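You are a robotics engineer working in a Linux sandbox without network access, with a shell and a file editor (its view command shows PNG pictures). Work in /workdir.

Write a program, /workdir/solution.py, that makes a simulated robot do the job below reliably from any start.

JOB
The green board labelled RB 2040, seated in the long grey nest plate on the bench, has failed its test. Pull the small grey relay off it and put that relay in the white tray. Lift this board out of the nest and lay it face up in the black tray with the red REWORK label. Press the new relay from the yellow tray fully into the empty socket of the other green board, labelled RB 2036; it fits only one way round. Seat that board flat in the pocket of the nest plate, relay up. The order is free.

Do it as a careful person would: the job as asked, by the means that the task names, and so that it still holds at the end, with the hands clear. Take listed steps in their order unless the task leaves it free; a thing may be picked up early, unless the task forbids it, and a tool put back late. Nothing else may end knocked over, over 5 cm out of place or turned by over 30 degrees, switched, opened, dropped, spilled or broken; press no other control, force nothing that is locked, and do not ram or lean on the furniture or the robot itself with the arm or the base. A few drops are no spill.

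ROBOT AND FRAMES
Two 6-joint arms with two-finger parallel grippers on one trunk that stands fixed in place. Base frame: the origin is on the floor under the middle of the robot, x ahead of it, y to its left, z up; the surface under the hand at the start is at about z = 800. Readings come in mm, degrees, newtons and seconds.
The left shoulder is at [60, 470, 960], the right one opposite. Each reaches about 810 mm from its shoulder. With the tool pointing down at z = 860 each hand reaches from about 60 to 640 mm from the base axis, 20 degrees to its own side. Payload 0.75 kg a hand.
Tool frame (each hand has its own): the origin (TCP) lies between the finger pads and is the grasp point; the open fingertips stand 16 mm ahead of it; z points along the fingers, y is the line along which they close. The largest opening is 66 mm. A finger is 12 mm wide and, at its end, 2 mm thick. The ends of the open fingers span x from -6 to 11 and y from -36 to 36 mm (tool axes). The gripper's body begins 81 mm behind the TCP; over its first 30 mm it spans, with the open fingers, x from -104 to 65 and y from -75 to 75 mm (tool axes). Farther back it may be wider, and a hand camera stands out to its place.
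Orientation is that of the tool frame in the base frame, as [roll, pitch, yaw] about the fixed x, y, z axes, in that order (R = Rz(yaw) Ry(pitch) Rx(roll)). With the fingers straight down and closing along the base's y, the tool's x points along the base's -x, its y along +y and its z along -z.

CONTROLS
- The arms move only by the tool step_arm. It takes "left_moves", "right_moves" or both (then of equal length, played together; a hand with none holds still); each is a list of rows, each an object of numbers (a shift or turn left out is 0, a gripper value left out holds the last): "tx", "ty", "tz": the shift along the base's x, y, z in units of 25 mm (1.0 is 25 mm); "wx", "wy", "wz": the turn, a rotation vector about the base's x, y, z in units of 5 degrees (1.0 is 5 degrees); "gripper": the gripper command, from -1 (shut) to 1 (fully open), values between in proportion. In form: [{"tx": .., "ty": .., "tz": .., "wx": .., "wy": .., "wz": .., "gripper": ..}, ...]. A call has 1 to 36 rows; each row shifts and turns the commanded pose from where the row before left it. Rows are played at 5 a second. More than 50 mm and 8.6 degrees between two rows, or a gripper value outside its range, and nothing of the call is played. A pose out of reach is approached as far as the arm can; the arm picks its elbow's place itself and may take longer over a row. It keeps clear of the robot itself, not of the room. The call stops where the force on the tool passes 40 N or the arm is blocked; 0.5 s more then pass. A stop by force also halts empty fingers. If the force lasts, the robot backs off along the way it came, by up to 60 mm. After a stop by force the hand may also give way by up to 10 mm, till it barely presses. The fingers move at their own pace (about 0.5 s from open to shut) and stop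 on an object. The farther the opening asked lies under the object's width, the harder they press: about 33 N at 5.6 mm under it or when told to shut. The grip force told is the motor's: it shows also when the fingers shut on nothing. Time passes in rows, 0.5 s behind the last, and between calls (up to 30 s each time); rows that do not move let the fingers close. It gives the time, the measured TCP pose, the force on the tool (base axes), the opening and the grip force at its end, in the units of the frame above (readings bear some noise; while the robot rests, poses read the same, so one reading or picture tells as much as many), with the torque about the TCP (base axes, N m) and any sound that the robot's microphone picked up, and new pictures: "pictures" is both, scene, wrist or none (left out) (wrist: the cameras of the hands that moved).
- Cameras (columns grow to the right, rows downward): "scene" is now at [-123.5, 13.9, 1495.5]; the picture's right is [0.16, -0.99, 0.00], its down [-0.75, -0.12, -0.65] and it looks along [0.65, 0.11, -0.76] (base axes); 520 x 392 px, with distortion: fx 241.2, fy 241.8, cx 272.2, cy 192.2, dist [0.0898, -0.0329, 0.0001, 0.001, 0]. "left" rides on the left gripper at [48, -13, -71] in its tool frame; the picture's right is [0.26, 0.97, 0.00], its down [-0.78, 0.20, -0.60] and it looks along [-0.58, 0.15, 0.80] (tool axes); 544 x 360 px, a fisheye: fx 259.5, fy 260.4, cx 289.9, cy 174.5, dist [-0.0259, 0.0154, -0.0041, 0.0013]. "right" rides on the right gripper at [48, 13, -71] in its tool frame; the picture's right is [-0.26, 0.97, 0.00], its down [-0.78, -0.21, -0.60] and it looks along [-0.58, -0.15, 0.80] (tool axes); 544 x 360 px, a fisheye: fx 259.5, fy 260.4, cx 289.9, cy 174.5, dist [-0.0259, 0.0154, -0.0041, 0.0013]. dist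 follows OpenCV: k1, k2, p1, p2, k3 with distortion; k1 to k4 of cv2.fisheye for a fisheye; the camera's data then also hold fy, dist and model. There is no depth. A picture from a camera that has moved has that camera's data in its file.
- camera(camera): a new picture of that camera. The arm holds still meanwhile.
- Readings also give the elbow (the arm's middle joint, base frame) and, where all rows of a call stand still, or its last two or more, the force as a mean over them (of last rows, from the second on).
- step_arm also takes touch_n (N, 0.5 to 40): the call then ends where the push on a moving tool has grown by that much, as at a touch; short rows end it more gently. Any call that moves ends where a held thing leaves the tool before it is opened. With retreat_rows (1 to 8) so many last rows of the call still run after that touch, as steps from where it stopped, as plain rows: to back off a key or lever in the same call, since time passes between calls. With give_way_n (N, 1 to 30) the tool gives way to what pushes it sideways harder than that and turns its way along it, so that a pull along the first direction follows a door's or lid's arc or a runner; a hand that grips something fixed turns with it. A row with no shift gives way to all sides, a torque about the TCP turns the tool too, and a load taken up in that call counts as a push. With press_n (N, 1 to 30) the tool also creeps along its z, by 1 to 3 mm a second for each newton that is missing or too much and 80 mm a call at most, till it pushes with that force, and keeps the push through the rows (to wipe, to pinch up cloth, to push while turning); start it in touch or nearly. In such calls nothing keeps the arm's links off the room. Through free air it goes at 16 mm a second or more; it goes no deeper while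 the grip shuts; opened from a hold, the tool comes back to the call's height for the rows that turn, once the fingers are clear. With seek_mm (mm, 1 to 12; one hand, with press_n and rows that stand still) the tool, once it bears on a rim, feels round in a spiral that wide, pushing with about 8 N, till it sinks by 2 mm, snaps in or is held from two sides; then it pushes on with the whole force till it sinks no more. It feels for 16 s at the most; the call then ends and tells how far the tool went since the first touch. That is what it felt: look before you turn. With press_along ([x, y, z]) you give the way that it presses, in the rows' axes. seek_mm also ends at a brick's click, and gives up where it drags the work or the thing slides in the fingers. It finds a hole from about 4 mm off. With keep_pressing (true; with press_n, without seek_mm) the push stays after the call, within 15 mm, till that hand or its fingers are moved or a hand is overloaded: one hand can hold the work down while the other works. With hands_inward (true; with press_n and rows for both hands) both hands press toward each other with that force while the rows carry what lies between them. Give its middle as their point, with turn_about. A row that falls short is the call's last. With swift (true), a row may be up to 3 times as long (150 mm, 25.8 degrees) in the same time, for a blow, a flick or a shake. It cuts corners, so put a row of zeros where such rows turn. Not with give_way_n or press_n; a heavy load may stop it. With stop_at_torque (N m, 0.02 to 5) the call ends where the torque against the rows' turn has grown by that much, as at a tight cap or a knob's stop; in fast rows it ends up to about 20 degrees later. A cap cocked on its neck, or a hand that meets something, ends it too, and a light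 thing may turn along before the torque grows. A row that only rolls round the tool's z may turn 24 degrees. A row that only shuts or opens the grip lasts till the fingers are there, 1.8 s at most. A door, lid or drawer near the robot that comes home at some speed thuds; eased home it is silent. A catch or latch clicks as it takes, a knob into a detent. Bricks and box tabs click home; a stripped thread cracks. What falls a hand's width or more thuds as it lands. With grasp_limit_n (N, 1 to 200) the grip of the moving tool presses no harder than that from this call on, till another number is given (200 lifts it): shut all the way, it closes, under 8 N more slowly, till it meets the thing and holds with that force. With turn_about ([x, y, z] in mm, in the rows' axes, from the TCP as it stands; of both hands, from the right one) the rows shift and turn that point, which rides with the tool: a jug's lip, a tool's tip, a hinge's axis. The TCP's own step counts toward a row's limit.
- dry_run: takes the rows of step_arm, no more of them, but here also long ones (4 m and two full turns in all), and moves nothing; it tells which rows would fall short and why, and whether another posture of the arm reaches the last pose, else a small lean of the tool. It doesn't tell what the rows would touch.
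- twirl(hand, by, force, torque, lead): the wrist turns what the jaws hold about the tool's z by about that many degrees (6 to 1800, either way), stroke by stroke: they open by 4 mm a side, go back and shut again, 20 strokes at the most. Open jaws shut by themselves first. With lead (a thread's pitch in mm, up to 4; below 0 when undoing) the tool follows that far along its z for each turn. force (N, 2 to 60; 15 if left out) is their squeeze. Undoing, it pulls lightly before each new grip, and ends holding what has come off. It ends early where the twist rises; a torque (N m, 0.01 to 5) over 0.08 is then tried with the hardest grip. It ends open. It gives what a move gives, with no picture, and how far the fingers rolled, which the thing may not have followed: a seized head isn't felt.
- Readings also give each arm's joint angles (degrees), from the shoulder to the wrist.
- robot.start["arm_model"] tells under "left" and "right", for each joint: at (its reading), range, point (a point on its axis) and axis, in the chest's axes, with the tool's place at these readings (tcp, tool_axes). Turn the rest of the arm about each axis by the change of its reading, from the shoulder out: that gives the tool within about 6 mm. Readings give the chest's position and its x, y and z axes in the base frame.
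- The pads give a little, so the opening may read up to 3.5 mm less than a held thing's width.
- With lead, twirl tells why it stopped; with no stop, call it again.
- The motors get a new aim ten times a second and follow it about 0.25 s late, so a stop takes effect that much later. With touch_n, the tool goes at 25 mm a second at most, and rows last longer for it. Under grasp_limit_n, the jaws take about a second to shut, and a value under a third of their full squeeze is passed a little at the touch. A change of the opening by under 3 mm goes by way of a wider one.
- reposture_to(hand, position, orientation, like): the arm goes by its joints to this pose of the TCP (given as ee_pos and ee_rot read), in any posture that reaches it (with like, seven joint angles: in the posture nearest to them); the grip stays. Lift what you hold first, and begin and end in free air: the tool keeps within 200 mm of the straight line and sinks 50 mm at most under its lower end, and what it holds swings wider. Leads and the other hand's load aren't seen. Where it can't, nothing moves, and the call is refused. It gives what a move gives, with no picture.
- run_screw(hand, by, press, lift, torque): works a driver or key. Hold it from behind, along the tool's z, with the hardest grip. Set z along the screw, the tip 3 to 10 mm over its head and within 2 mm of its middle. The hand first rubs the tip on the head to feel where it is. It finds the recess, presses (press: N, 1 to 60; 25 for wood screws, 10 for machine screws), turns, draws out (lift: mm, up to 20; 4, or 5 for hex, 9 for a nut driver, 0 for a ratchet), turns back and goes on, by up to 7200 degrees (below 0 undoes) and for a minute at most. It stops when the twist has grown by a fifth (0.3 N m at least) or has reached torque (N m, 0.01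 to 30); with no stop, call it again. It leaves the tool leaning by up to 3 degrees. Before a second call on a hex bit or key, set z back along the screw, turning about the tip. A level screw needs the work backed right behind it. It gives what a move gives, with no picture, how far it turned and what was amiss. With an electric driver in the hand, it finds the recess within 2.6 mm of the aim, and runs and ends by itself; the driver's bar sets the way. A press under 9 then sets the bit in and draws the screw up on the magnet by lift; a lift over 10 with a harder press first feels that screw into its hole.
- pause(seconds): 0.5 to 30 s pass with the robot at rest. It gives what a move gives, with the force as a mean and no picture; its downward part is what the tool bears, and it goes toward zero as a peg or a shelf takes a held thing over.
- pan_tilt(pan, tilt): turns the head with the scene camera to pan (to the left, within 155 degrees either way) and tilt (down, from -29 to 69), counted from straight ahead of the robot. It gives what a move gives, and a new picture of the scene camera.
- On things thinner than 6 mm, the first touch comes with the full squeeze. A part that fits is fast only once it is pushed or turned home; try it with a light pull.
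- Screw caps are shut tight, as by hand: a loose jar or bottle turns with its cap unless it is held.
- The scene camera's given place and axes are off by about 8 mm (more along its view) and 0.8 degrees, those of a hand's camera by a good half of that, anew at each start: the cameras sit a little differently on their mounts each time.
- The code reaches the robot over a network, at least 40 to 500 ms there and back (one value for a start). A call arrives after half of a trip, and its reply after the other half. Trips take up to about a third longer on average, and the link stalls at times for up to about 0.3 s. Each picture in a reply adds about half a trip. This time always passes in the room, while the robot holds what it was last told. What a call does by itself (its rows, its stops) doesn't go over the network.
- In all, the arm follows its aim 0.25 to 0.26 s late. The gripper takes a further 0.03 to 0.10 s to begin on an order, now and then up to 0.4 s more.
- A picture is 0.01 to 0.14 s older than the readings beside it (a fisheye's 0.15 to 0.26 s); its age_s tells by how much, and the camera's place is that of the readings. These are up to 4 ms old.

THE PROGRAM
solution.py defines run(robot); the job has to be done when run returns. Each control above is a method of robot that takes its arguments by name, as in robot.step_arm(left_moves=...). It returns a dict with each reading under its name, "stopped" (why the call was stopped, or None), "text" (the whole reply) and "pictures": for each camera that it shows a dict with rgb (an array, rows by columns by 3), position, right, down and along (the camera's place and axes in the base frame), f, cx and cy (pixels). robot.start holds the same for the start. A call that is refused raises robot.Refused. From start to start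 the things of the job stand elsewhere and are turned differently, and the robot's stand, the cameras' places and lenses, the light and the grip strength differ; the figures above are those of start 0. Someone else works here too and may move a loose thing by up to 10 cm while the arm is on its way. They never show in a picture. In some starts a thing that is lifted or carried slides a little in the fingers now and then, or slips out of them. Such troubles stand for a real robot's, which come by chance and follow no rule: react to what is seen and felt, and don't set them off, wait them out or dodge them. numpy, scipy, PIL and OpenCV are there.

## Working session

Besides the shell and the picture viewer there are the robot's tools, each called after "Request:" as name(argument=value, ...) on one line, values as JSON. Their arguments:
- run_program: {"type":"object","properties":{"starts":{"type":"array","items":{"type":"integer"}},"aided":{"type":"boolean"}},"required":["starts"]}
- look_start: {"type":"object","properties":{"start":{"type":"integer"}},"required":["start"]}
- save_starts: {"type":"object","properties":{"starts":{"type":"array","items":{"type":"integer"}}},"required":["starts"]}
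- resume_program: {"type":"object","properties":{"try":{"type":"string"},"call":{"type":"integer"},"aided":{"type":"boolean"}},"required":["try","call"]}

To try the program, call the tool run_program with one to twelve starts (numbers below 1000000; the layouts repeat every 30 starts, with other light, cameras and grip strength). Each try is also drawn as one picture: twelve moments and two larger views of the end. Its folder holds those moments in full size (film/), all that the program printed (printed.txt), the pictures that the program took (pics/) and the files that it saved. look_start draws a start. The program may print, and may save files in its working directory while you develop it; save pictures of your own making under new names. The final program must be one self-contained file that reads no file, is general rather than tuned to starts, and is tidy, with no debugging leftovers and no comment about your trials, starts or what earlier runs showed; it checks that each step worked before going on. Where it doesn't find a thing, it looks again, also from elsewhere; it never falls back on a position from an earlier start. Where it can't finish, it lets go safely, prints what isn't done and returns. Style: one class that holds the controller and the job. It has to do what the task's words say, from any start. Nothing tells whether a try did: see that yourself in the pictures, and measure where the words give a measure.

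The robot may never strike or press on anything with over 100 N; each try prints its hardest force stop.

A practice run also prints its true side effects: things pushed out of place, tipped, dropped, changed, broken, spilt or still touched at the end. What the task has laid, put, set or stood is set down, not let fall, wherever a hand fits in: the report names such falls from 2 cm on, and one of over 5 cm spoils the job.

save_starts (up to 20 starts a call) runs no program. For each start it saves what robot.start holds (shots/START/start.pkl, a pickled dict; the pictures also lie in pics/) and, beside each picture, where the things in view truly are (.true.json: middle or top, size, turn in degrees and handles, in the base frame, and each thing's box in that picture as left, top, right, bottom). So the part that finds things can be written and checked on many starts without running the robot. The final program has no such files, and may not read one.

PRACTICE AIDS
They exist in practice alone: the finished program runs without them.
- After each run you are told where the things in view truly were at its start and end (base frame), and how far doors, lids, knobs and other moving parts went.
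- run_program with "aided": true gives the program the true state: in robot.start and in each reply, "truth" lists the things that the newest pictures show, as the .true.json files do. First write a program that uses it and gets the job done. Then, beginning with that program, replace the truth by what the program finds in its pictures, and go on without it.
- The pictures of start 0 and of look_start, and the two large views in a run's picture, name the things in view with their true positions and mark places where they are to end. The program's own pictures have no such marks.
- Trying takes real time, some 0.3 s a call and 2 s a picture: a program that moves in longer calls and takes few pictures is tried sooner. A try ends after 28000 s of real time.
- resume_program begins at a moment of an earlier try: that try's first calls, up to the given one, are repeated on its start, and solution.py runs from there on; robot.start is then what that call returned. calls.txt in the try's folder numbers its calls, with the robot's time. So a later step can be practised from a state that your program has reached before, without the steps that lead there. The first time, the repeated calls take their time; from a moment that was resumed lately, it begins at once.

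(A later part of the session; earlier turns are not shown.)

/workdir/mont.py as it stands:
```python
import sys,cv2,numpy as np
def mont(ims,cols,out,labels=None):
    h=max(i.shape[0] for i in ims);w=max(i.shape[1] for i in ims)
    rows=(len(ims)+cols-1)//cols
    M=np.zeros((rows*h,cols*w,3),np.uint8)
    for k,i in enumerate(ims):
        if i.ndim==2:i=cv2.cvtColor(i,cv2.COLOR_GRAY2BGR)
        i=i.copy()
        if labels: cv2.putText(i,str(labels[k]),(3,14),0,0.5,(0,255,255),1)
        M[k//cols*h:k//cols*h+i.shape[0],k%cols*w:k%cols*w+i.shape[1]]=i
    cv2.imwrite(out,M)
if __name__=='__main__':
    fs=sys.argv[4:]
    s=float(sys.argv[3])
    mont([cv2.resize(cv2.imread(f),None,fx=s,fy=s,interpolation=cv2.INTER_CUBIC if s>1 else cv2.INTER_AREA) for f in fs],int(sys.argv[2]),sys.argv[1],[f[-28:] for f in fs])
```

View /workdir/view/a.png

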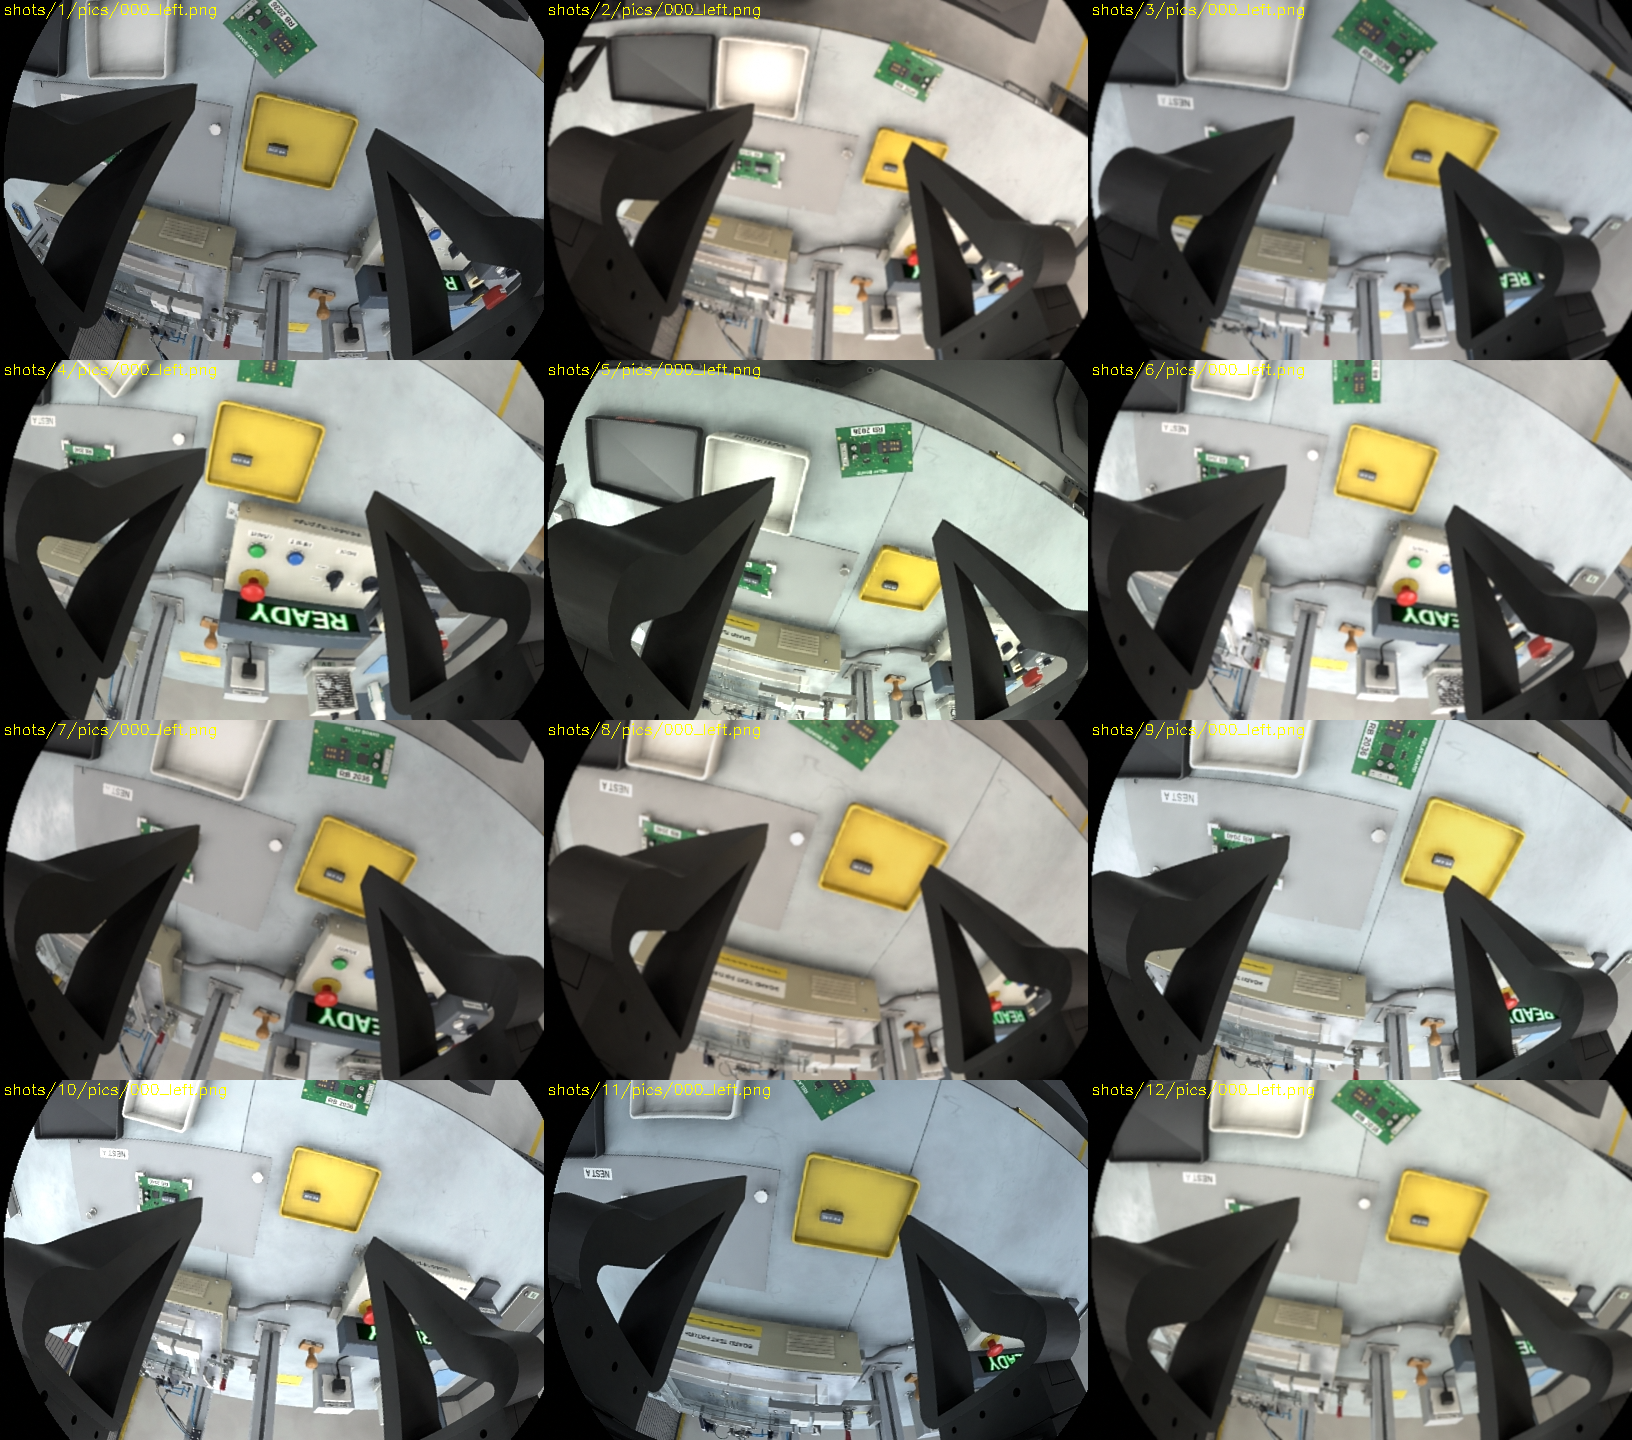

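```bash
cd /workdir; cat > mounts.py <<'E'
import pickle,numpy as np
from scipy.spatial.transform import Rotation as Ro
np.set_printoptions(precision=2,suppress=True,linewidth=200)
for s in range(20):
    d=pickle.load(open(f'shots/{s}/start.pkl','rb'))
    for h in ['left','right']:
        R=Ro.from_euler('xyz',d[h+'_ee_rot'],degrees=True).as_matrix();p=np.array(d[h+'_ee_pos'])
        c=d['pictures'][h]
        print(s,h,R.T@(c['position']-p),R.T@c['right'],R.T@c['along'],c['f'],c['cx'],c['cy'],c['dist'],c['rgb'].shape)
E
python3 mounts.py
```

```text
0 left [ 47.67 -12.75 -70.8 ] [ 0.25  0.97 -0.  ] [-0.58  0.15  0.8 ] 259.5 289.9 174.5 [-0.03  0.02 -0.    0.  ] (360, 544, 3)
0 right [ 47.88  13.29 -70.87] [-0.26  0.97  0.  ] [-0.58 -0.15  0.8 ] 259.5 289.9 174.5 [-0.03  0.02 -0.    0.  ] (360, 544, 3)
1 left [ 47.82 -12.81 -70.97] [ 0.25  0.97 -0.  ] [-0.58  0.15  0.8 ] 259.5 289.9 174.5 [-0.03  0.02 -0.    0.  ] (360, 544, 3)
1 right [ 47.67  12.96 -70.89] [-0.26  0.97  0.  ] [-0.58 -0.15  0.8 ] 259.5 289.9 174.5 [-0.03  0.02 -0.    0.  ] (360, 544, 3)
2 left [ 47.57 -12.4  -71.04] [0.26 0.97 0.  ] [-0.58  0.15  0.8 ] 259.5 289.9 174.5 [-0.03  0.02 -0.    0.  ] (360, 544, 3)
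2 right [ 47.87  13.29 -70.96] [-0.26  0.97  0.  ] [-0.58 -0.15  0.8 ] 259.5 289.9 174.5 [-0.03  0.02 -0.    0.  ] (360, 544, 3)
3 left [ 48.52 -12.76 -71.02] [0.26 0.97 0.  ] [-0.58  0.15  0.8 ] 259.5 289.9 174.5 [-0.03  0.02 -0.    0.  ] (360, 544, 3)
3 right [ 48.95  12.34 -70.88] [-0.26  0.97 -0.  ] [-0.58 -0.15  0.8 ] 259.5 289.9 174.5 [-0.03  0.02 -0.    0.  ] (360, 544, 3)
4 left [ 48.47 -13.32 -70.7 ] [ 0.26  0.97 -0.  ] [-0.58  0.16  0.8 ] 259.5 289.9 174.5 [-0.03  0.02 -0.    0.  ] (360, 544, 3)
4 right [ 47.7   12.12 -70.84] [-0.25  0.97 -0.  ] [-0.58 -0.15  0.8 ] 259.5 289.9 174.5 [-0.03  0.02 -0.    0.  ] (360, 544, 3)
5 left [ 47.67 -12.62 -70.93] [ 0.26  0.97 -0.  ] [-0.58  0.15  0.8 ] 259.5 289.9 174.5 [-0.03  0.02 -0.    0.  ] (360, 544, 3)
5 right [ 47.25  13.26 -70.87] [-0.26  0.97  0.  ] [-0.58 -0.15  0.8 ] 259.5 289.9 174.5 [-0.03  0.02 -0.    0.  ] (360, 544, 3)
6 left [ 48.32 -13.08 -71.1 ] [0.25 0.97 0.  ] [-0.58  0.15  0.8 ] 259.5 289.9 174.5 [-0.03  0.02 -0.    0.  ] (360, 544, 3)
6 right [ 47.93  11.8  -70.8 ] [-0.26  0.97  0.  ] [-0.58 -0.15  0.8 ] 259.5 289.9 174.5 [-0.03  0.02 -0.    0.  ] (360, 544, 3)
7 left [ 48.72 -12.56 -70.72] [ 0.26  0.97 -0.  ] [-0.58  0.15  0.8 ] 259.5 289.9 174.5 [-0.03  0.02 -0.    0.  ] (360, 544, 3)
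7 right [ 48.97  12.72 -70.82] [-0.26  0.97 -0.  ] [-0.58 -0.15  0.8 ] 259.5 289.9 174.5 [-0.03  0.02 -0.    0.  ] (360, 544, 3)
8 left [ 48.09 -12.54 -70.72] [ 0.26  0.97 -0.  ] [-0.58  0.15  0.8 ] 259.5 289.9 174.5 [-0.03  0.02 -0.    0.  ] (360, 544, 3)
8 right [ 47.97  13.51 -70.74] [-0.25  0.97 -0.  ] [-0.58 -0.15  0.8 ] 259.5 289.9 174.5 [-0.03  0.02 -0.    0.  ] (360, 544, 3)
9 left [ 48.   -12.96 -71.11] [ 0.26  0.97 -0.  ] [-0.58  0.15  0.8 ] 259.5 289.9 174.5 [-0.03  0.02 -0.    0.  ] (360, 544, 3)
9 right [ 47.25  12.46 -70.87] [-0.26  0.97 -0.  ] [-0.58 -0.15  0.8 ] 259.5 289.9 174.5 [-0.03  0.02 -0.    0.  ] (360, 544, 3)
10 left [ 48.3  -12.24 -71.02] [ 0.26  0.97 -0.  ] [-0.58  0.15  0.8 ] 259.5 289.9 174.5 [-0.03  0.02 -0.    0.  ] (360, 544, 3)
10 right [ 48.64  13.4  -70.59] [-0.26  0.97  0.  ] [-0.58 -0.15  0.8 ] 259.5 289.9 174.5 [-0.03  0.02 -0.    0.  ] (360, 544, 3)
11 left [ 47.37 -12.43 -70.91] [ 0.25  0.97 -0.  ] [-0.58  0.15  0.8 ] 259.5 289.9 174.5 [-0.03  0.02 -0.    0.  ] (360, 544, 3)
11 right [ 47.72  13.48 -70.61] [-0.26  0.97  0.  ] [-0.58 -0.15  0.8 ] 259.5 289.9 174.5 [-0.03  0.02 -0.    0.  ] (360, 544, 3)
12 left [ 48.37 -12.89 -70.86] [0.26 0.97 0.  ] [-0.58  0.15  0.8 ] 259.5 289.9 174.5 [-0.03  0.02 -0.    0.  ] (360, 544, 3)
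12 right [ 48.37  12.02 -70.92] [-0.26  0.97  0.  ] [-0.58 -0.15  0.8 ] 259.5 289.9 174.5 [-0.03  0.02 -0.    0.  ] (360, 544, 3)
13 left [ 47.9  -13.56 -71.01] [0.26 0.97 0.  ] [-0.58  0.15  0.8 ] 259.5 289.9 174.5 [-0.03  0.02 -0.    0.  ] (360, 544, 3)
13 right [ 47.43  12.02 -70.68] [-0.26  0.97  0.  ] [-0.58 -0.15  0.8 ] 259.5 289.9 174.5 [-0.03  0.02 -0.    0.  ] (360, 544, 3)
14 left [ 47.94 -13.15 -70.85] [0.26 0.97 0.  ] [-0.58  0.15  0.8 ] 259.5 289.9 174.5 [-0.03  0.02 -0.    0.  ] (360, 544, 3)
14 right [ 47.97  12.02 -70.72] [-0.25  0.97  0.  ] [-0.58 -0.15  0.8 ] 259.5 289.9 174.5 [-0.03  0.02 -0.    0.  ] (360, 544, 3)
15 left [ 48.2  -12.29 -71.36] [0.26 0.97 0.  ] [-0.58  0.15  0.8 ] 259.5 289.9 174.5 [-0.03  0.02 -0.    0.  ] (360, 544, 3)
15 right [ 48.65  13.1  -70.73] [-0.26  0.97 -0.  ] [-0.58 -0.15  0.8 ] 259.5 289.9 174.5 [-0.03  0.02 -0.    0.  ] (360, 544, 3)
16 left [ 47.95 -12.78 -71.15] [0.26 0.97 0.  ] [-0.58  0.15  0.8 ] 259.5 289.9 174.5 [-0.03  0.02 -0.    0.  ] (360, 544, 3)
16 right [ 48.14  13.42 -70.52] [-0.26  0.97 -0.  ] [-0.58 -0.15  0.8 ] 259.5 289.9 174.5 [-0.03  0.02 -0.    0.  ] (360, 544, 3)
17 left [ 47.5  -13.56 -70.92] [ 0.26  0.97 -0.  ] [-0.58  0.15  0.8 ] 259.5 289.9 174.5 [-0.03  0.02 -0.    0.  ] (360, 544, 3)
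17 right [ 47.25  12.37 -70.66] [-0.25  0.97  0.  ] [-0.58 -0.15  0.8 ] 259.5 289.9 174.5 [-0.03  0.02 -0.    0.  ] (360, 544, 3)
18 left [ 48.42 -13.34 -70.64] [0.26 0.97 0.  ] [-0.58  0.15  0.8 ] 259.5 289.9 174.5 [-0.03  0.02 -0.    0.  ] (360, 544, 3)
18 right [ 48.25  12.01 -70.82] [-0.25  0.97  0.  ] [-0.58 -0.15  0.8 ] 259.5 289.9 174.5 [-0.03  0.02 -0.    0.  ] (360, 544, 3)
19 left [ 47.67 -12.71 -71.13] [ 0.26  0.97 -0.  ] [-0.58  0.15  0.8 ] 259.5 289.9 174.5 [-0.03  0.02 -0.    0.  ] (360, 544, 3)
19 right [ 47.27  13.01 -70.84] [-0.26  0.97  0.  ] [-0.58 -0.15  0.8 ] 259.5 289.9 174.5 [-0.03  0.02 -0.    0.  ] (360, 544, 3)
```

```bash
cd /workdir; mkdir -p dev; cat > dev/base.py <<'E'
import numpy as np, cv2, pickle, time
from scipy.spatial.transform import Rotation as Ro
np.set_printoptions(precision=2,suppress=True,linewidth=200)
def down(yaw,pitch=0,roll=0):
    return Ro.from_euler('z',yaw,degrees=True).as_matrix()@np.diag([-1.,1,-1])@Ro.from_euler('yx',[pitch,roll],degrees=True).as_matrix()
class X:
    def __init__(s,robot):
        s.r=robot; s.o=robot.start; s.log=[]; s.truth={}
        s.cmd={h:s.pose(h) for h in('left','right')}
        s.note(robot.start,'start')
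    def note(s,o,tag):
        s.o=o
        for t in o.get('truth',[]) or []:
            s.truth.setdefault(t['name'],[])
        d=dict(o); d['tag']=tag; d['cmd']=pickle.loads(pickle.dumps(s.cmd)); s.log.append(d)
    def save(s): pickle.dump(s.log,open('log.pkl','wb'))
    def pose(s,h):
        return np.array(s.o[h+'_ee_pos'],float),Ro.from_euler('xyz',s.o[h+'_ee_rot'],degrees=True).as_matrix()
    def thing(s,name,f=None):
        for d in s.log[::-1]:
            tr=d.get('truth') or []
            if isinstance(tr,dict): tr=tr['things']
            for t in tr:
                if t['name']==name and (f is None or f(t)): return t
    def move(s,h,p=None,R=None,g=None,step=40,astep=8,hold=1,tag='',**kw):
        p0,R0=s.cmd[h]
        p=p0 if p is None else np.array(p,float); R=R0 if R is None else R
        w=Ro.from_matrix(R@R0.T).as_rotvec(degrees=True); d=p-p0
        n=int(max(1,np.ceil(np.linalg.norm(d)/step),np.ceil(np.linalg.norm(w)/astep)))
        row=dict(zip(('tx','ty','tz','wx','wy','wz'),[float(v) for v in list(d/n/25)+list(w/n/5)]))
        if g is not None: row['gripper']=float(g/33-1)
        rows=[row]*n+[{'tx':0.0}]*hold
        s.cmd[h]=(p,R)
        while rows:
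            k=dict(kw)
            if len(rows)>36: k.pop('pictures',None)
            o=s.r.step_arm(**{h+'_moves':rows[:36]},**k); rows=rows[36:]
            s.note(o,tag)
        q,Q=s.pose(h)
        print(tag,h,'t',o['t'],'cmd',p,'err',q-p,Ro.from_matrix(Q@R.T).as_rotvec(degrees=True),'F',o[h+'_wrist_force'],'gap',o[h+'_finger_gap'],o[h+'_gripper_force'],o['stopped'])
        return o
    def cam(s,h,tag=''):
        o=s.r.camera(camera=h); 
        d=dict(s.o); d.update(o); s.note(d,tag); return o
E
cat > dev/e1.py <<'E'
def run(robot):
    x=X(robot)
    try:
        print(robot.start['truth'])
        b2=np.array(x.thing('empty-socket board')['centre']); b1=np.array(x.thing('relay board')['centre'])
        nr=np.array(x.thing('plug-in relay',lambda t:t['centre'][2]<815)['centre'])
        o=x.move('left',b2+[0,0,150],down(0)); print(o['text']); print(o.keys())
        x.move('left');x.move('left');x.move('left')
        o=x.cam('left'); print(o['text']); print(o.keys())
        x.move('left',b2+[-30,0,80],down(0));x.cam('left')
        x.move('left',b2+[-10,0,45],down(0));x.cam('left')
        x.move('left',b2+[0,0,120],down(0))
        x.move('left',nr+[-20,0,100],down(0))
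        x.move('left',nr+[-15,0,50],down(0));x.cam('left')
        x.move('left',nr+[-20,0,100],down(0))
        x.move('left',b1+[-30,0,100],down(0));x.cam('left')
        x.move('left',b1+[-10,0,50],down(0));x.cam('left')
        x.move('left',b1+[0,10,50],down(-90));x.cam('left')
        x.move('left',b1+[-100,0,150],down(0),g=30);x.cam('left')
        x.move('left',g=12,hold=3);x.cam('left')
        x.move('left',g=0,hold=3);x.cam('left')
        x.cam('scene')
    finally: x.save()
E
cat dev/base.py dev/e1.py > solution.py
```

```text
(no output)
```

Request:
run_program(starts=[0], aided=true)

```text
start 0: the program ran to its end; ended at 34 s after 27 calls; force stops 0; side effects: none; picture: runs/003_start0/film.png
truly, at the start (base frame, mm): relay board middle [500.0, 112.0, 816.0], turned 90.0 degrees; plug-in relay middle [496.0, 130.0, 820.0], turned 90.0 degrees; weighing tray middle [301.0, 156.0, 817.0], turned -101.0 degrees; rework tray top [297.0, -110.0, 804.0], turned -88.0 degrees; empty-socket board middle [289.0, 305.0, 806.0], turned 90.0 degrees; grey nest pocket top [500.0, 112.0, 809.0], turned 90.0 degrees; lid valve lever middle [552.0, -445.0, 896.0], turned to -25.0 degrees (shut -25.0, open 25.0); plug-in relay middle [445.0, 367.0, 810.0], turned 90.0 degrees; relay tray middle [430.0, 392.0, 809.0], turned 90.0 degrees; tool drawer middle [408.0, -410.0, 617.0], slid to 0.0 (shut 0.0, open 380.0); nest plate middle [500.0, 82.0, 812.0], turned 90.0 degrees
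truly, at the end (base frame, mm): relay board middle [500.0, 112.0, 816.0], turned 90.0 degrees; plug-in relay middle [496.0, 130.0, 820.0], turned 90.0 degrees; weighing tray middle [301.0, 156.0, 817.0], turned -101.0 degrees; rework tray top [297.0, -110.0, 804.0], turned -88.0 degrees; empty-socket board middle [316.0, 364.0, 806.0], turned 91.0 degrees; grey nest pocket top [500.0, 112.0, 809.0], turned 90.0 degrees; nest plate middle [500.0, 82.0, 812.0], turned 90.0 degrees; lid valve lever middle [552.0, -445.0, 896.0], turned to -25.0 degrees (shut -25.0, open 25.0); rework tray middle [297.0, -110.0, 811.0], turned -88.0 degrees; plug-in relay middle [445.0, 367.0, 810.0], turned 90.0 degrees; relay tray middle [430.0, 392.0, 809.0], turned 90.0 degrees; acrylic lid middle [807.0, 76.0, 932.0], turned to -0.0 degrees (shut 0.0, open 80.0); tool drawer middle [408.0, -410.0, 617.0], slid to 0.0 (shut 0.0, open 380.0)
truly, parts that move: lid valve lever turns from -25 (shut) to 25 (open) degrees: -25 at the start, -25 to -25 on the way, -25 at the end; tool drawer slides from 0 (shut) to 380 (open) mm: 0 at the start, 0 to 0 on the way, 0 at the end; start button slides from 0 (shut) to 4 (open) mm: -0 at the start, -0 to -0 on the way, -0 at the end; reset button slides from 0 (shut) to 4 (open) mm: -0 at the start, -0 to -0 on the way, -0 at the end; emergency stop button slides from 0 (shut) to 8 (open) mm: 0 at the start, 0 to 0 on the way, 0 at the end; mode dial turns from 0 (shut) to 120 (open) degrees: 0 at the start, 0 to 0 on the way, 0 at the end; tester power switch turns from 0 (shut) to 60 (open) degrees: 60 at the start, 60 to 60 on the way, 60 at the end; outer clamp bar turns from 0 (shut) to 88 (open) degrees: 0 at the start, 0 to 0 on the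 way, 0 at the end
_force: 0.0
right_joint angles: [-22.3, 2.8, 0.0, 96.6, 0.0, 82.7, -22.3]
right_elbow: [125.5, -498.1, 1257.4]
left joints allow a turn about the tool's z of: [210.0, -140.0]
chest position: [0.0, 0.0, 960.0]
chest axes: [[1.0, 0.0, 0.0], [0.0, 1.0, 0.0], [0.0, 0.0, 1.0]]
head pan, tilt: [9.4, 49.1]
dict_keys(['stopped', 'text', 't', 'left_ee_pos', 'left_ee_rot', 'left_wrist_force', 'left_wrist_torque', 'left_finger_gap', 'left_gripper_force', 'left_joint angles', 'left_elbow', 'right_ee_pos', 'right_ee_rot', 'right_wrist_force', 'right_wrist_torque', 'right_finger_gap', 'right_gripper_force', 'right_joint angles', 'right_elbow', "left joints allow a turn about the tool's z of", 'chest position', 'chest axes', 'head pan, tilt', 'truth', 'pictures'])
 left t 3.2 cmd [289. 305. 956.] err [-1.3  0.1  6.1] [-0.3 -0.4 -0. ] F [-1.0, -1.7, 7.1] gap 66.0 0.0 None
 left t 4.4 cmd [289. 305. 956.] err [-1.5  0.3  5.9] [-0.2 -0.4 -0. ] F [-0.9, -0.8, 5.7] gap 66.0 0.0 None
 left t 5.6 cmd [289. 305. 956.] err [-1.6  0.4  5.7] [-0.2 -0.4 -0. ] F [0.3, -1.6, 5.6] gap 66.0 0.0 None
taken
dict_keys(['stopped', 'text', 'taken', 'truth', 'pictures'])
 left t 7.5 cmd [259. 305. 886.] err [-1.3 -0.1  7. ] [-0.3 -0.5 -0. ] F [1.5, 0.3, 7.1] gap 66.0 0.1 None
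 left t 9.5 cmd [279. 305. 851.] err [-3.1  0.3  5.8] [-0.3 -0.5 -0. ] F [-0.5, -1.4, 6.5] gap 66.0 0.0 None
 left t 11.4 cmd [289. 305. 926.] err [-5.7  2.7 -6.4] [ 0.8   1.1  -0.01] F [0.2, -1.5, -9.6] gap 66.0 0.1 None
 left t 13.3 cmd [425. 367. 910.] err [-3.7  1.1 -0.6] [-0.1 -0.2 -0. ] F [-12.9, 2.4, -1.8] gap 66.0 0.2 None
 left t 14.7 cmd [430. 367. 860.] err [-2.7  0.2  3.9] [-0.2 -0.4 -0.1] F [2.2, -1.9, 6.2] gap 66.0 0.0 None
 left t 16.6 cmd [425. 367. 910.] err [ -6.    2.6 -12.6] [ 0.4   1.8  -0.11] F [0.1, -0.1, -10.3] gap 66.0 0.0 None
 left t 19.0 cmd [470. 112. 916.] err [-0.2  3.3 -2.8] [ 0.1  0.1 -0.1] F [-18.3, 17.0, -3.8] gap 66.0 0.0 None
 left t 20.9 cmd [490. 112. 866.] err [-2.5  4.1 -2.1] [0.4 0.5 0.1] F [-17.8, 14.3, 0.5] gap 66.0 0.2 None
 left t 24.8 cmd [500. 122. 866.] err [-4.   0.3 -3.5] [-0.1  1.1  0.1] F [-21.3, 16.1, -1.9] gap 66.0 0.0 None
 left t 28.7 cmd [400. 112. 966.] err [ -0.4   0.4 -19.1] [ 1.2   1.1  -0.11] F [16.6, -15.7, 0.0] gap 29.8 0.1 None
 left t 31.0 cmd [400. 112. 966.] err [ -0.7   0.6 -18.7] [ 1.2   1.1  -0.11] F [9.8, -8.9, -2.5] gap 11.9 0.1 None
 left t 33.3 cmd [400. 112. 966.] err [ -0.8   0.5 -18. ] [ 1.2   1.1  -0.11] F [9.1, -8.8, -2.7] gap 0.1 25.3 None
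```

```bash
cd /workdir; ls runs/003_start0 runs/003_start0/pics; head -c 4500 runs/003_start0/printed.txt | tail -c 2200; cat runs/003_start0/calls.txt | head -20
```

```text
runs/003_start0:
calls.txt
film
film.png
log.pkl
pics
printed.txt
solution.py

runs/003_start0/pics:
000_left.json
000_left.png
000_right.json
000_right.png
000_scene.json
000_scene.png
006_left.json
006_left.png
008_left.json
008_left.png
010_left.json
010_left.png
015_left.json
015_left.png
019_left.json
019_left.png
021_left.json
021_left.png
024_left.json
024_left.png
026_left.json
026_left.png
029_left.json
029_left.png
031_left.json
031_left.png
032_scene.json
032_scene.png
a turn about the tool's z of: [210.0, -140.0]
chest position: [0.0, 0.0, 960.0]
chest axes: [[1.0, 0.0, 0.0], [0.0, 1.0, 0.0], [0.0, 0.0, 1.0]]
head pan, tilt: [9.4, 49.1]
dict_keys(['stopped', 'text', 't', 'left_ee_pos', 'left_ee_rot', 'left_wrist_force', 'left_wrist_torque', 'left_finger_gap', 'left_gripper_force', 'left_joint angles', 'left_elbow', 'right_ee_pos', 'right_ee_rot', 'right_wrist_force', 'right_wrist_torque', 'right_finger_gap', 'right_gripper_force', 'right_joint angles', 'right_elbow', "left joints allow a turn about the tool's z of", 'chest position', 'chest axes', 'head pan, tilt', 'truth', 'pictures'])
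 left t 3.2 cmd [289. 305. 956.] err [-1.3  0.1  6.1] [-0.3 -0.4 -0. ] F [-1.0, -1.7, 7.1] gap 66.0 0.0 None
 left t 4.4 cmd [289. 305. 956.] err [-1.5  0.3  5.9] [-0.2 -0.4 -0. ] F [-0.9, -0.8, 5.7] gap 66.0 0.0 None
 left t 5.6 cmd [289. 305. 956.] err [-1.6  0.4  5.7] [-0.2 -0.4 -0. ] F [0.3, -1.6, 5.6] gap 66.0 0.0 None
taken
dict_keys(['stopped', 'text', 'taken', 'truth', 'pictures'])
 left t 7.5 cmd [259. 305. 886.] err [-1.3 -0.1  7. ] [-0.3 -0.5 -0. ] F [1.5, 0.3, 7.1] gap 66.0 0.1 None
 left t 9.5 cmd [279. 305. 851.] err [-3.1  0.3  5.8] [-0.3 -0.5 -0. ] F [-0.5, -1.4, 6.5] gap 66.0 0.0 None
 left t 11.4 cmd [289. 305. 926.] err [-5.7  2.7 -6.4] [ 0.8   1.1  -0.01] F [0.2, -1.5, -9.6] gap 66.0 0.1 None
 left t 13.3 cmd [425. 367. 910.] err [-3.7  1.1 -0.6] [-0.1 -0.2 -0. ] F [-12.9, 2.4, -1.8] gap 66.0 0.2 None
 left t 14.7 cmd [430. 367. 860.] err [-2.7  0.2  3.9] [-0.2 -0.4 -0.1] F [2.2, -1.9, 6.2] gap 66.0 0.0 None
 left t 16.6 cmd [425. 367. 910.] err [ -6.    2.6 -12.6] [ 0.4   1.8  -0.11] F [0.1, -0.1, -10.3] gap 66.0 0.0 None
 left t 19.0 cmd [470. 112. 916.] err [-0.2  3.3 -2.8] [ 0.1  0.1 -0.1] F [-18.3, 17.0, -3.8] gap 66.0 0.0 None
 left t 20.9 cmd [490. 112. 866.] err [-2.5  4.1 -2.1] [0.4 0.5 0.1] F [-17.8, 14.3, 0.5] gap 66.0 0.2 None
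 left t 24.8 cmd [500. 122. 866.] err [-4.   0.3 -3.5] [-0.1  1.1  0.1] F [-21.3, 16.1, -1.9] gap 66.0 0.0 None
 left t 28.7 cmd [400. 112. 966.] err [ -0.4   0.4 -19.1] [ 1.2   1.1  -0.11] F [16.6, -15.7, 0.0] gap 29.8 0.1 None
 left t 31.0 cmd [400. 112. 966.] err [ -0.7   0.6 -18.7] [ 11 1.9 s step_arm
2 3.2 s step_arm
3 4.4 s step_arm
4 5.6 s step_arm
5 5.9 s camera
6 7.5 s step_arm
7 8.0 s camera
8 9.5 s step_arm
9 9.8 s camera
10 11.4 s step_arm
11 13.3 s step_arm
12 14.7 s step_arm
13 15.1 s camera
14 16.6 s step_arm
15 19.0 s step_arm
16 19.3 s camera
17 20.9 s step_arm
18 21.3 s camera
19 24.8 s step_arm
20 25.2 s camera
```

View /workdir/runs/003_start0/film.png

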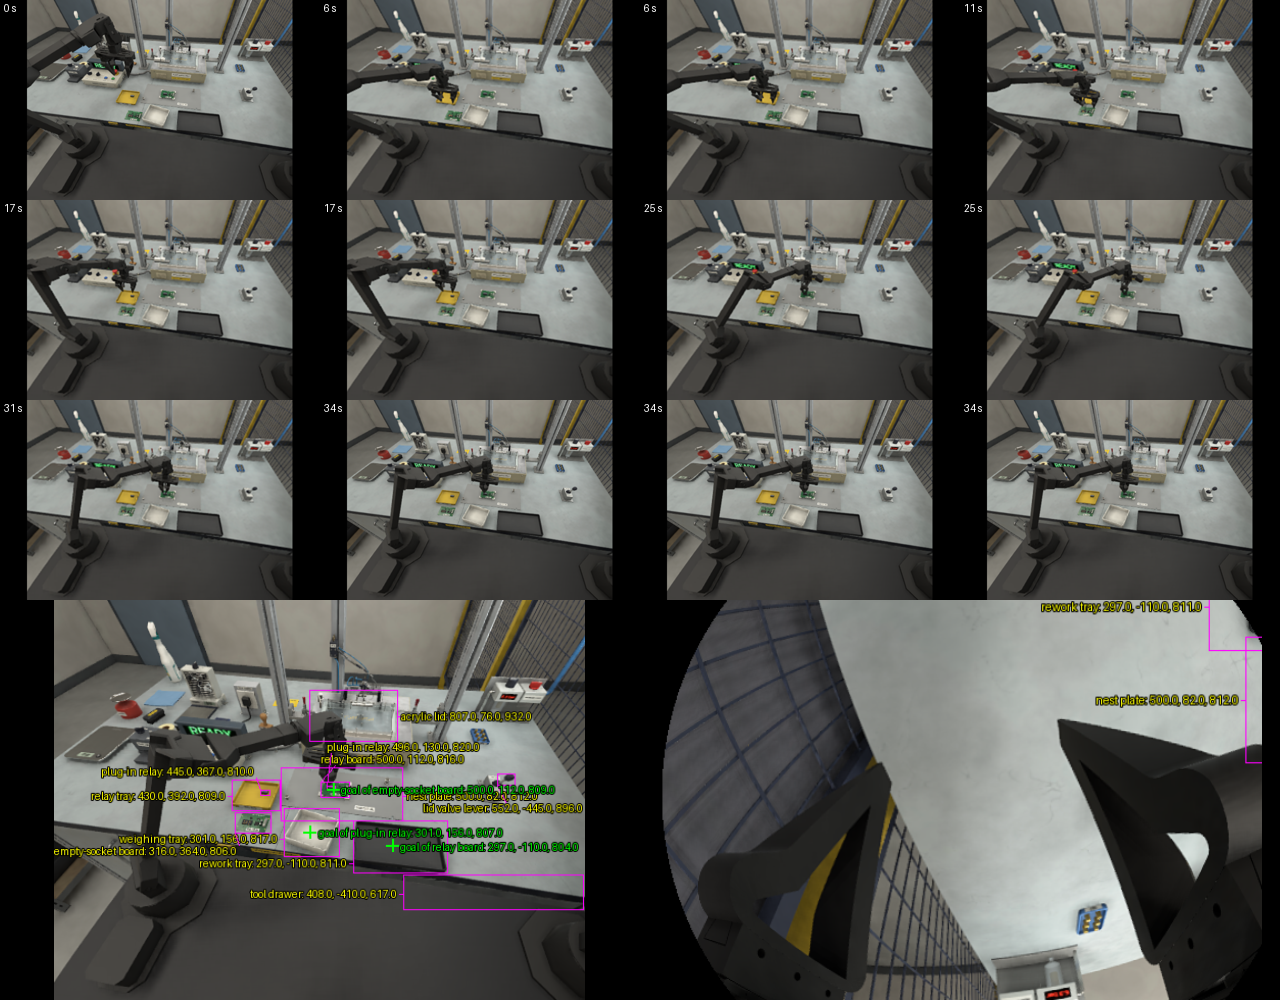

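```bash
cd /workdir; P=runs/003_start0/pics; python3 mont.py view/a.png 2 1.5 $P/{006,008,010,015,019,021}_left.png; python3 mont.py view/b.png 2 1.5 $P/{024,026,029,031}_left.png
```

```text
(no output)
```

View /workdir/view/a.png

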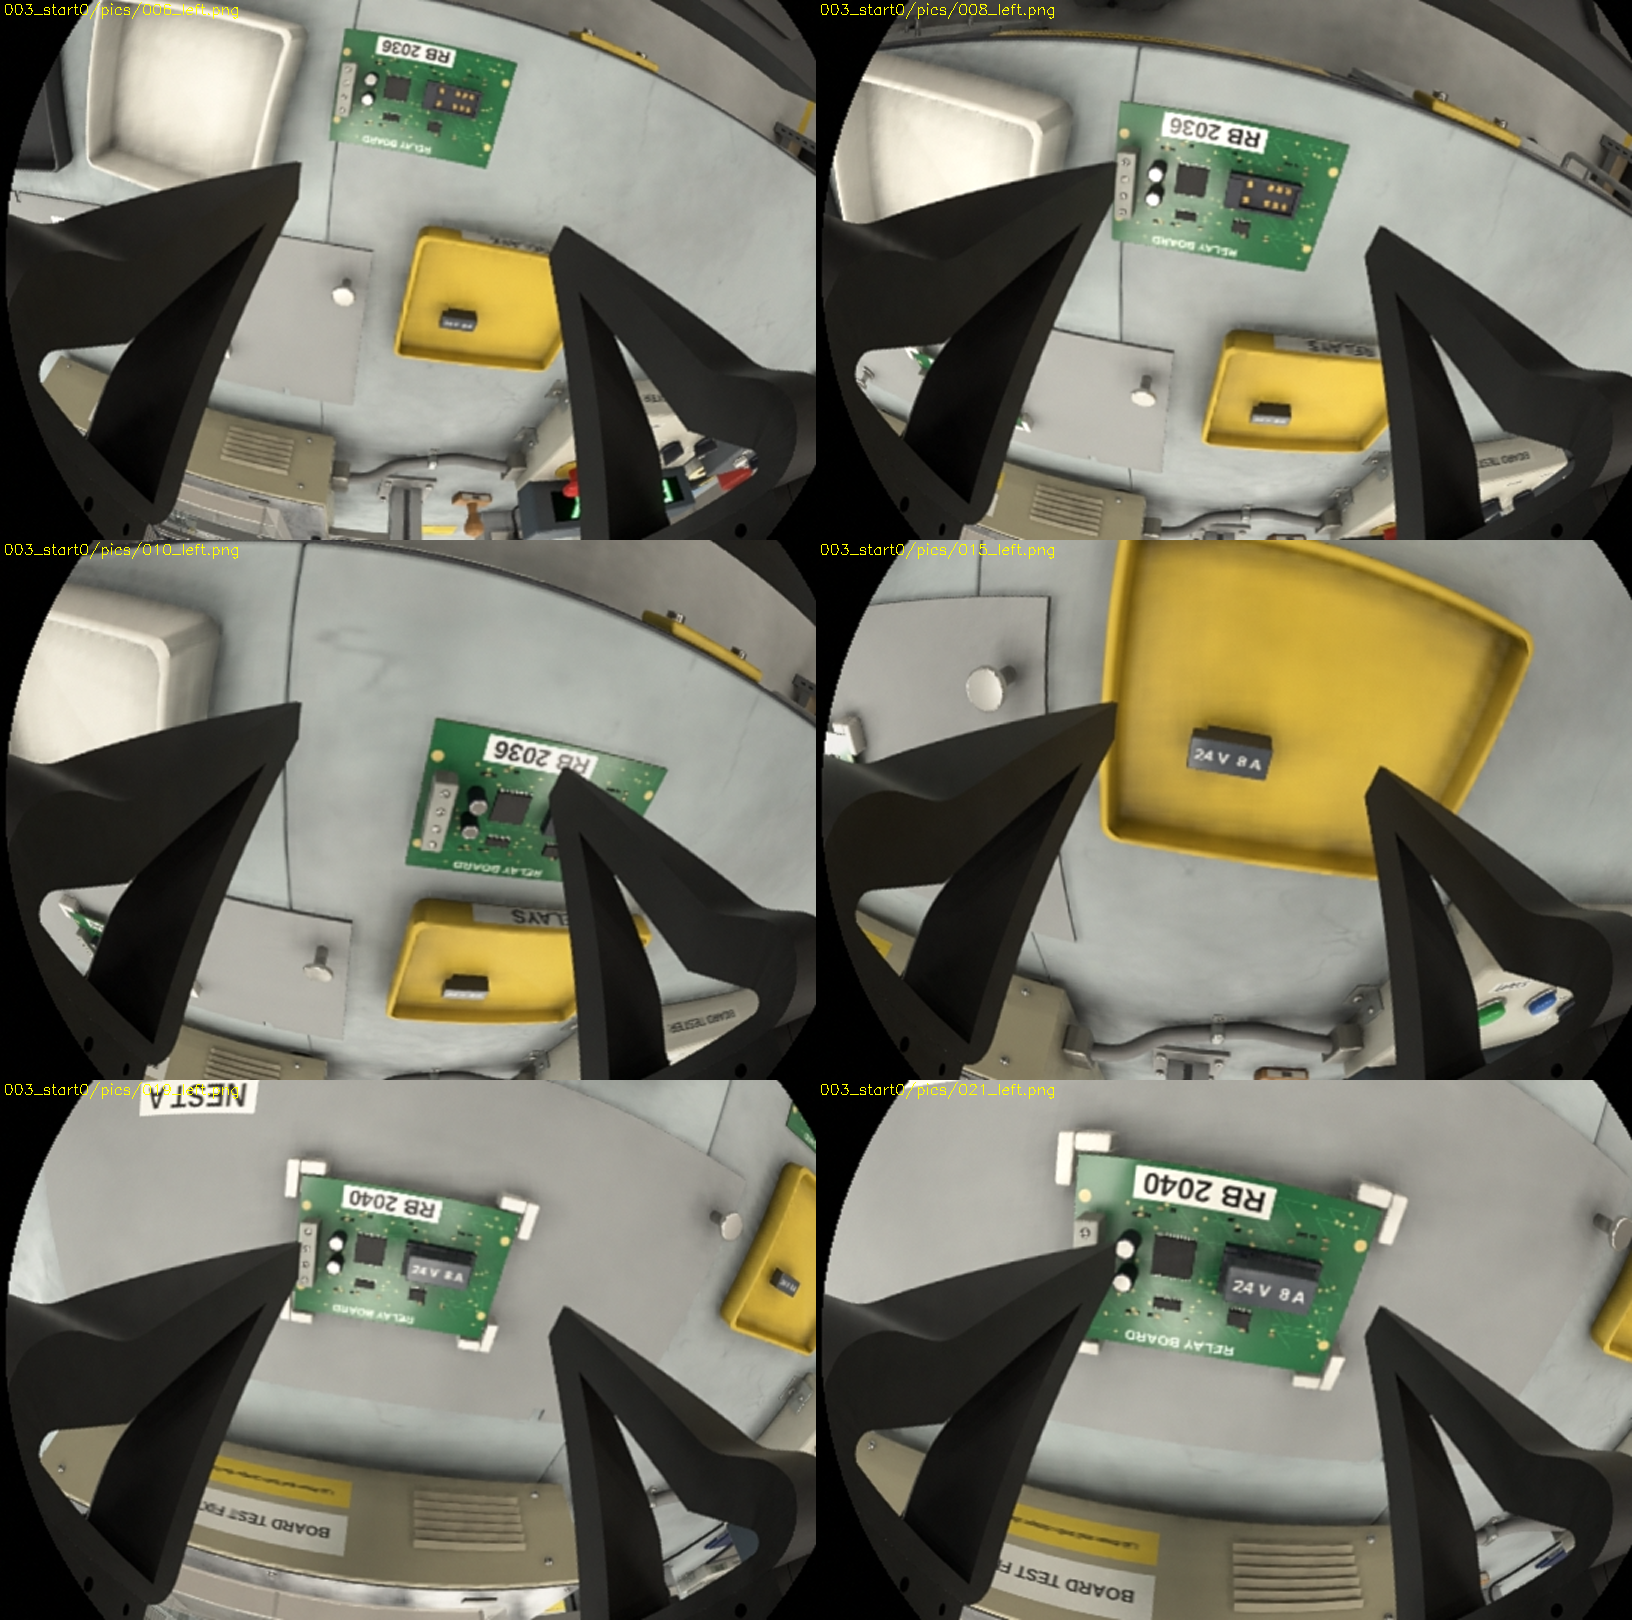

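View /workdir/view/b.png

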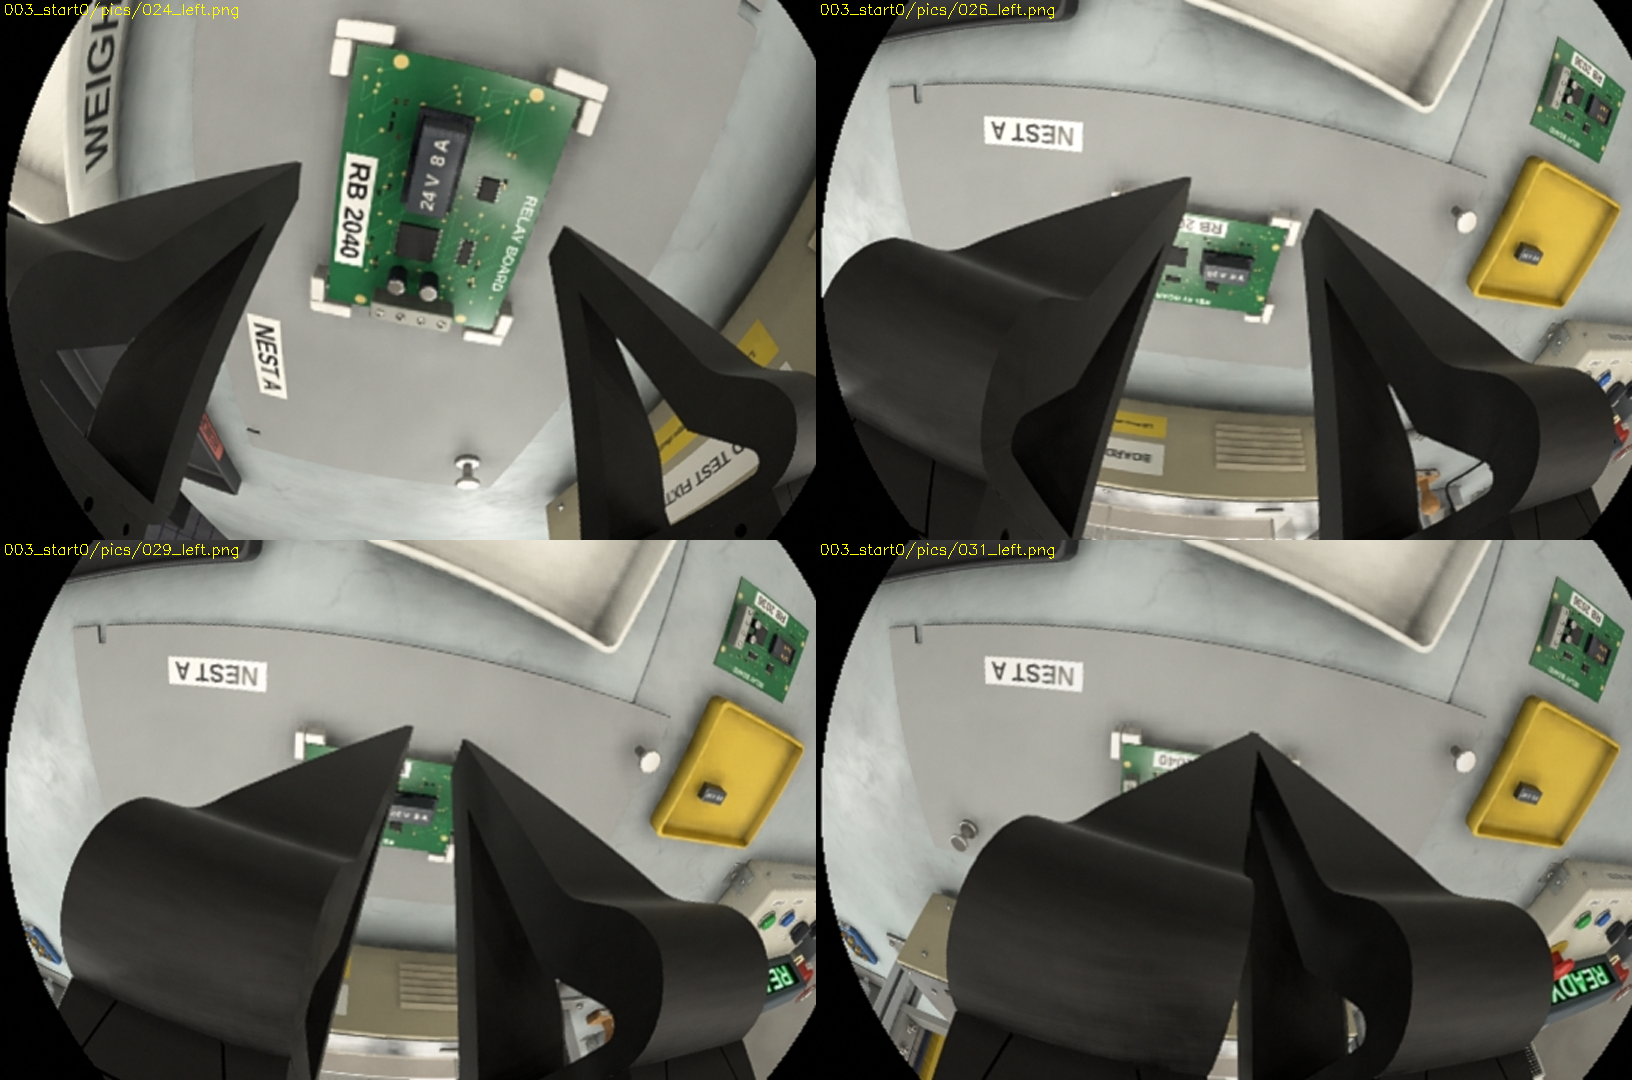

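```bash
cd /workdir; cat > crop.py <<'E'
import sys,cv2
from mont import mont
# out cols scale  file:x0,y0,w,h ...
s=float(sys.argv[3]);ims=[];L=[]
for a in sys.argv[4:]:
    f,b=a.split(':');x,y,w,h=map(int,b.split(','))
    im=cv2.imread(f)[y:y+h,x:x+w]
    im=(255*(im/255.)**0.65).astype('uint8')
    ims.append(cv2.resize(im,None,fx=s,fy=s,interpolation=cv2.INTER_CUBIC));L.append(f[-14:])
mont(ims,int(sys.argv[2]),sys.argv[1],L)
E
P=runs/003_start0/pics; python3 crop.py view/a.png 2 7 $P/008_left.png:240,90,110,80 $P/015_left.png:220,100,110,80 $P/021_left.png:245,90,110,80 $P/024_left.png:240,65,110,90
```

```text
(no output)
```

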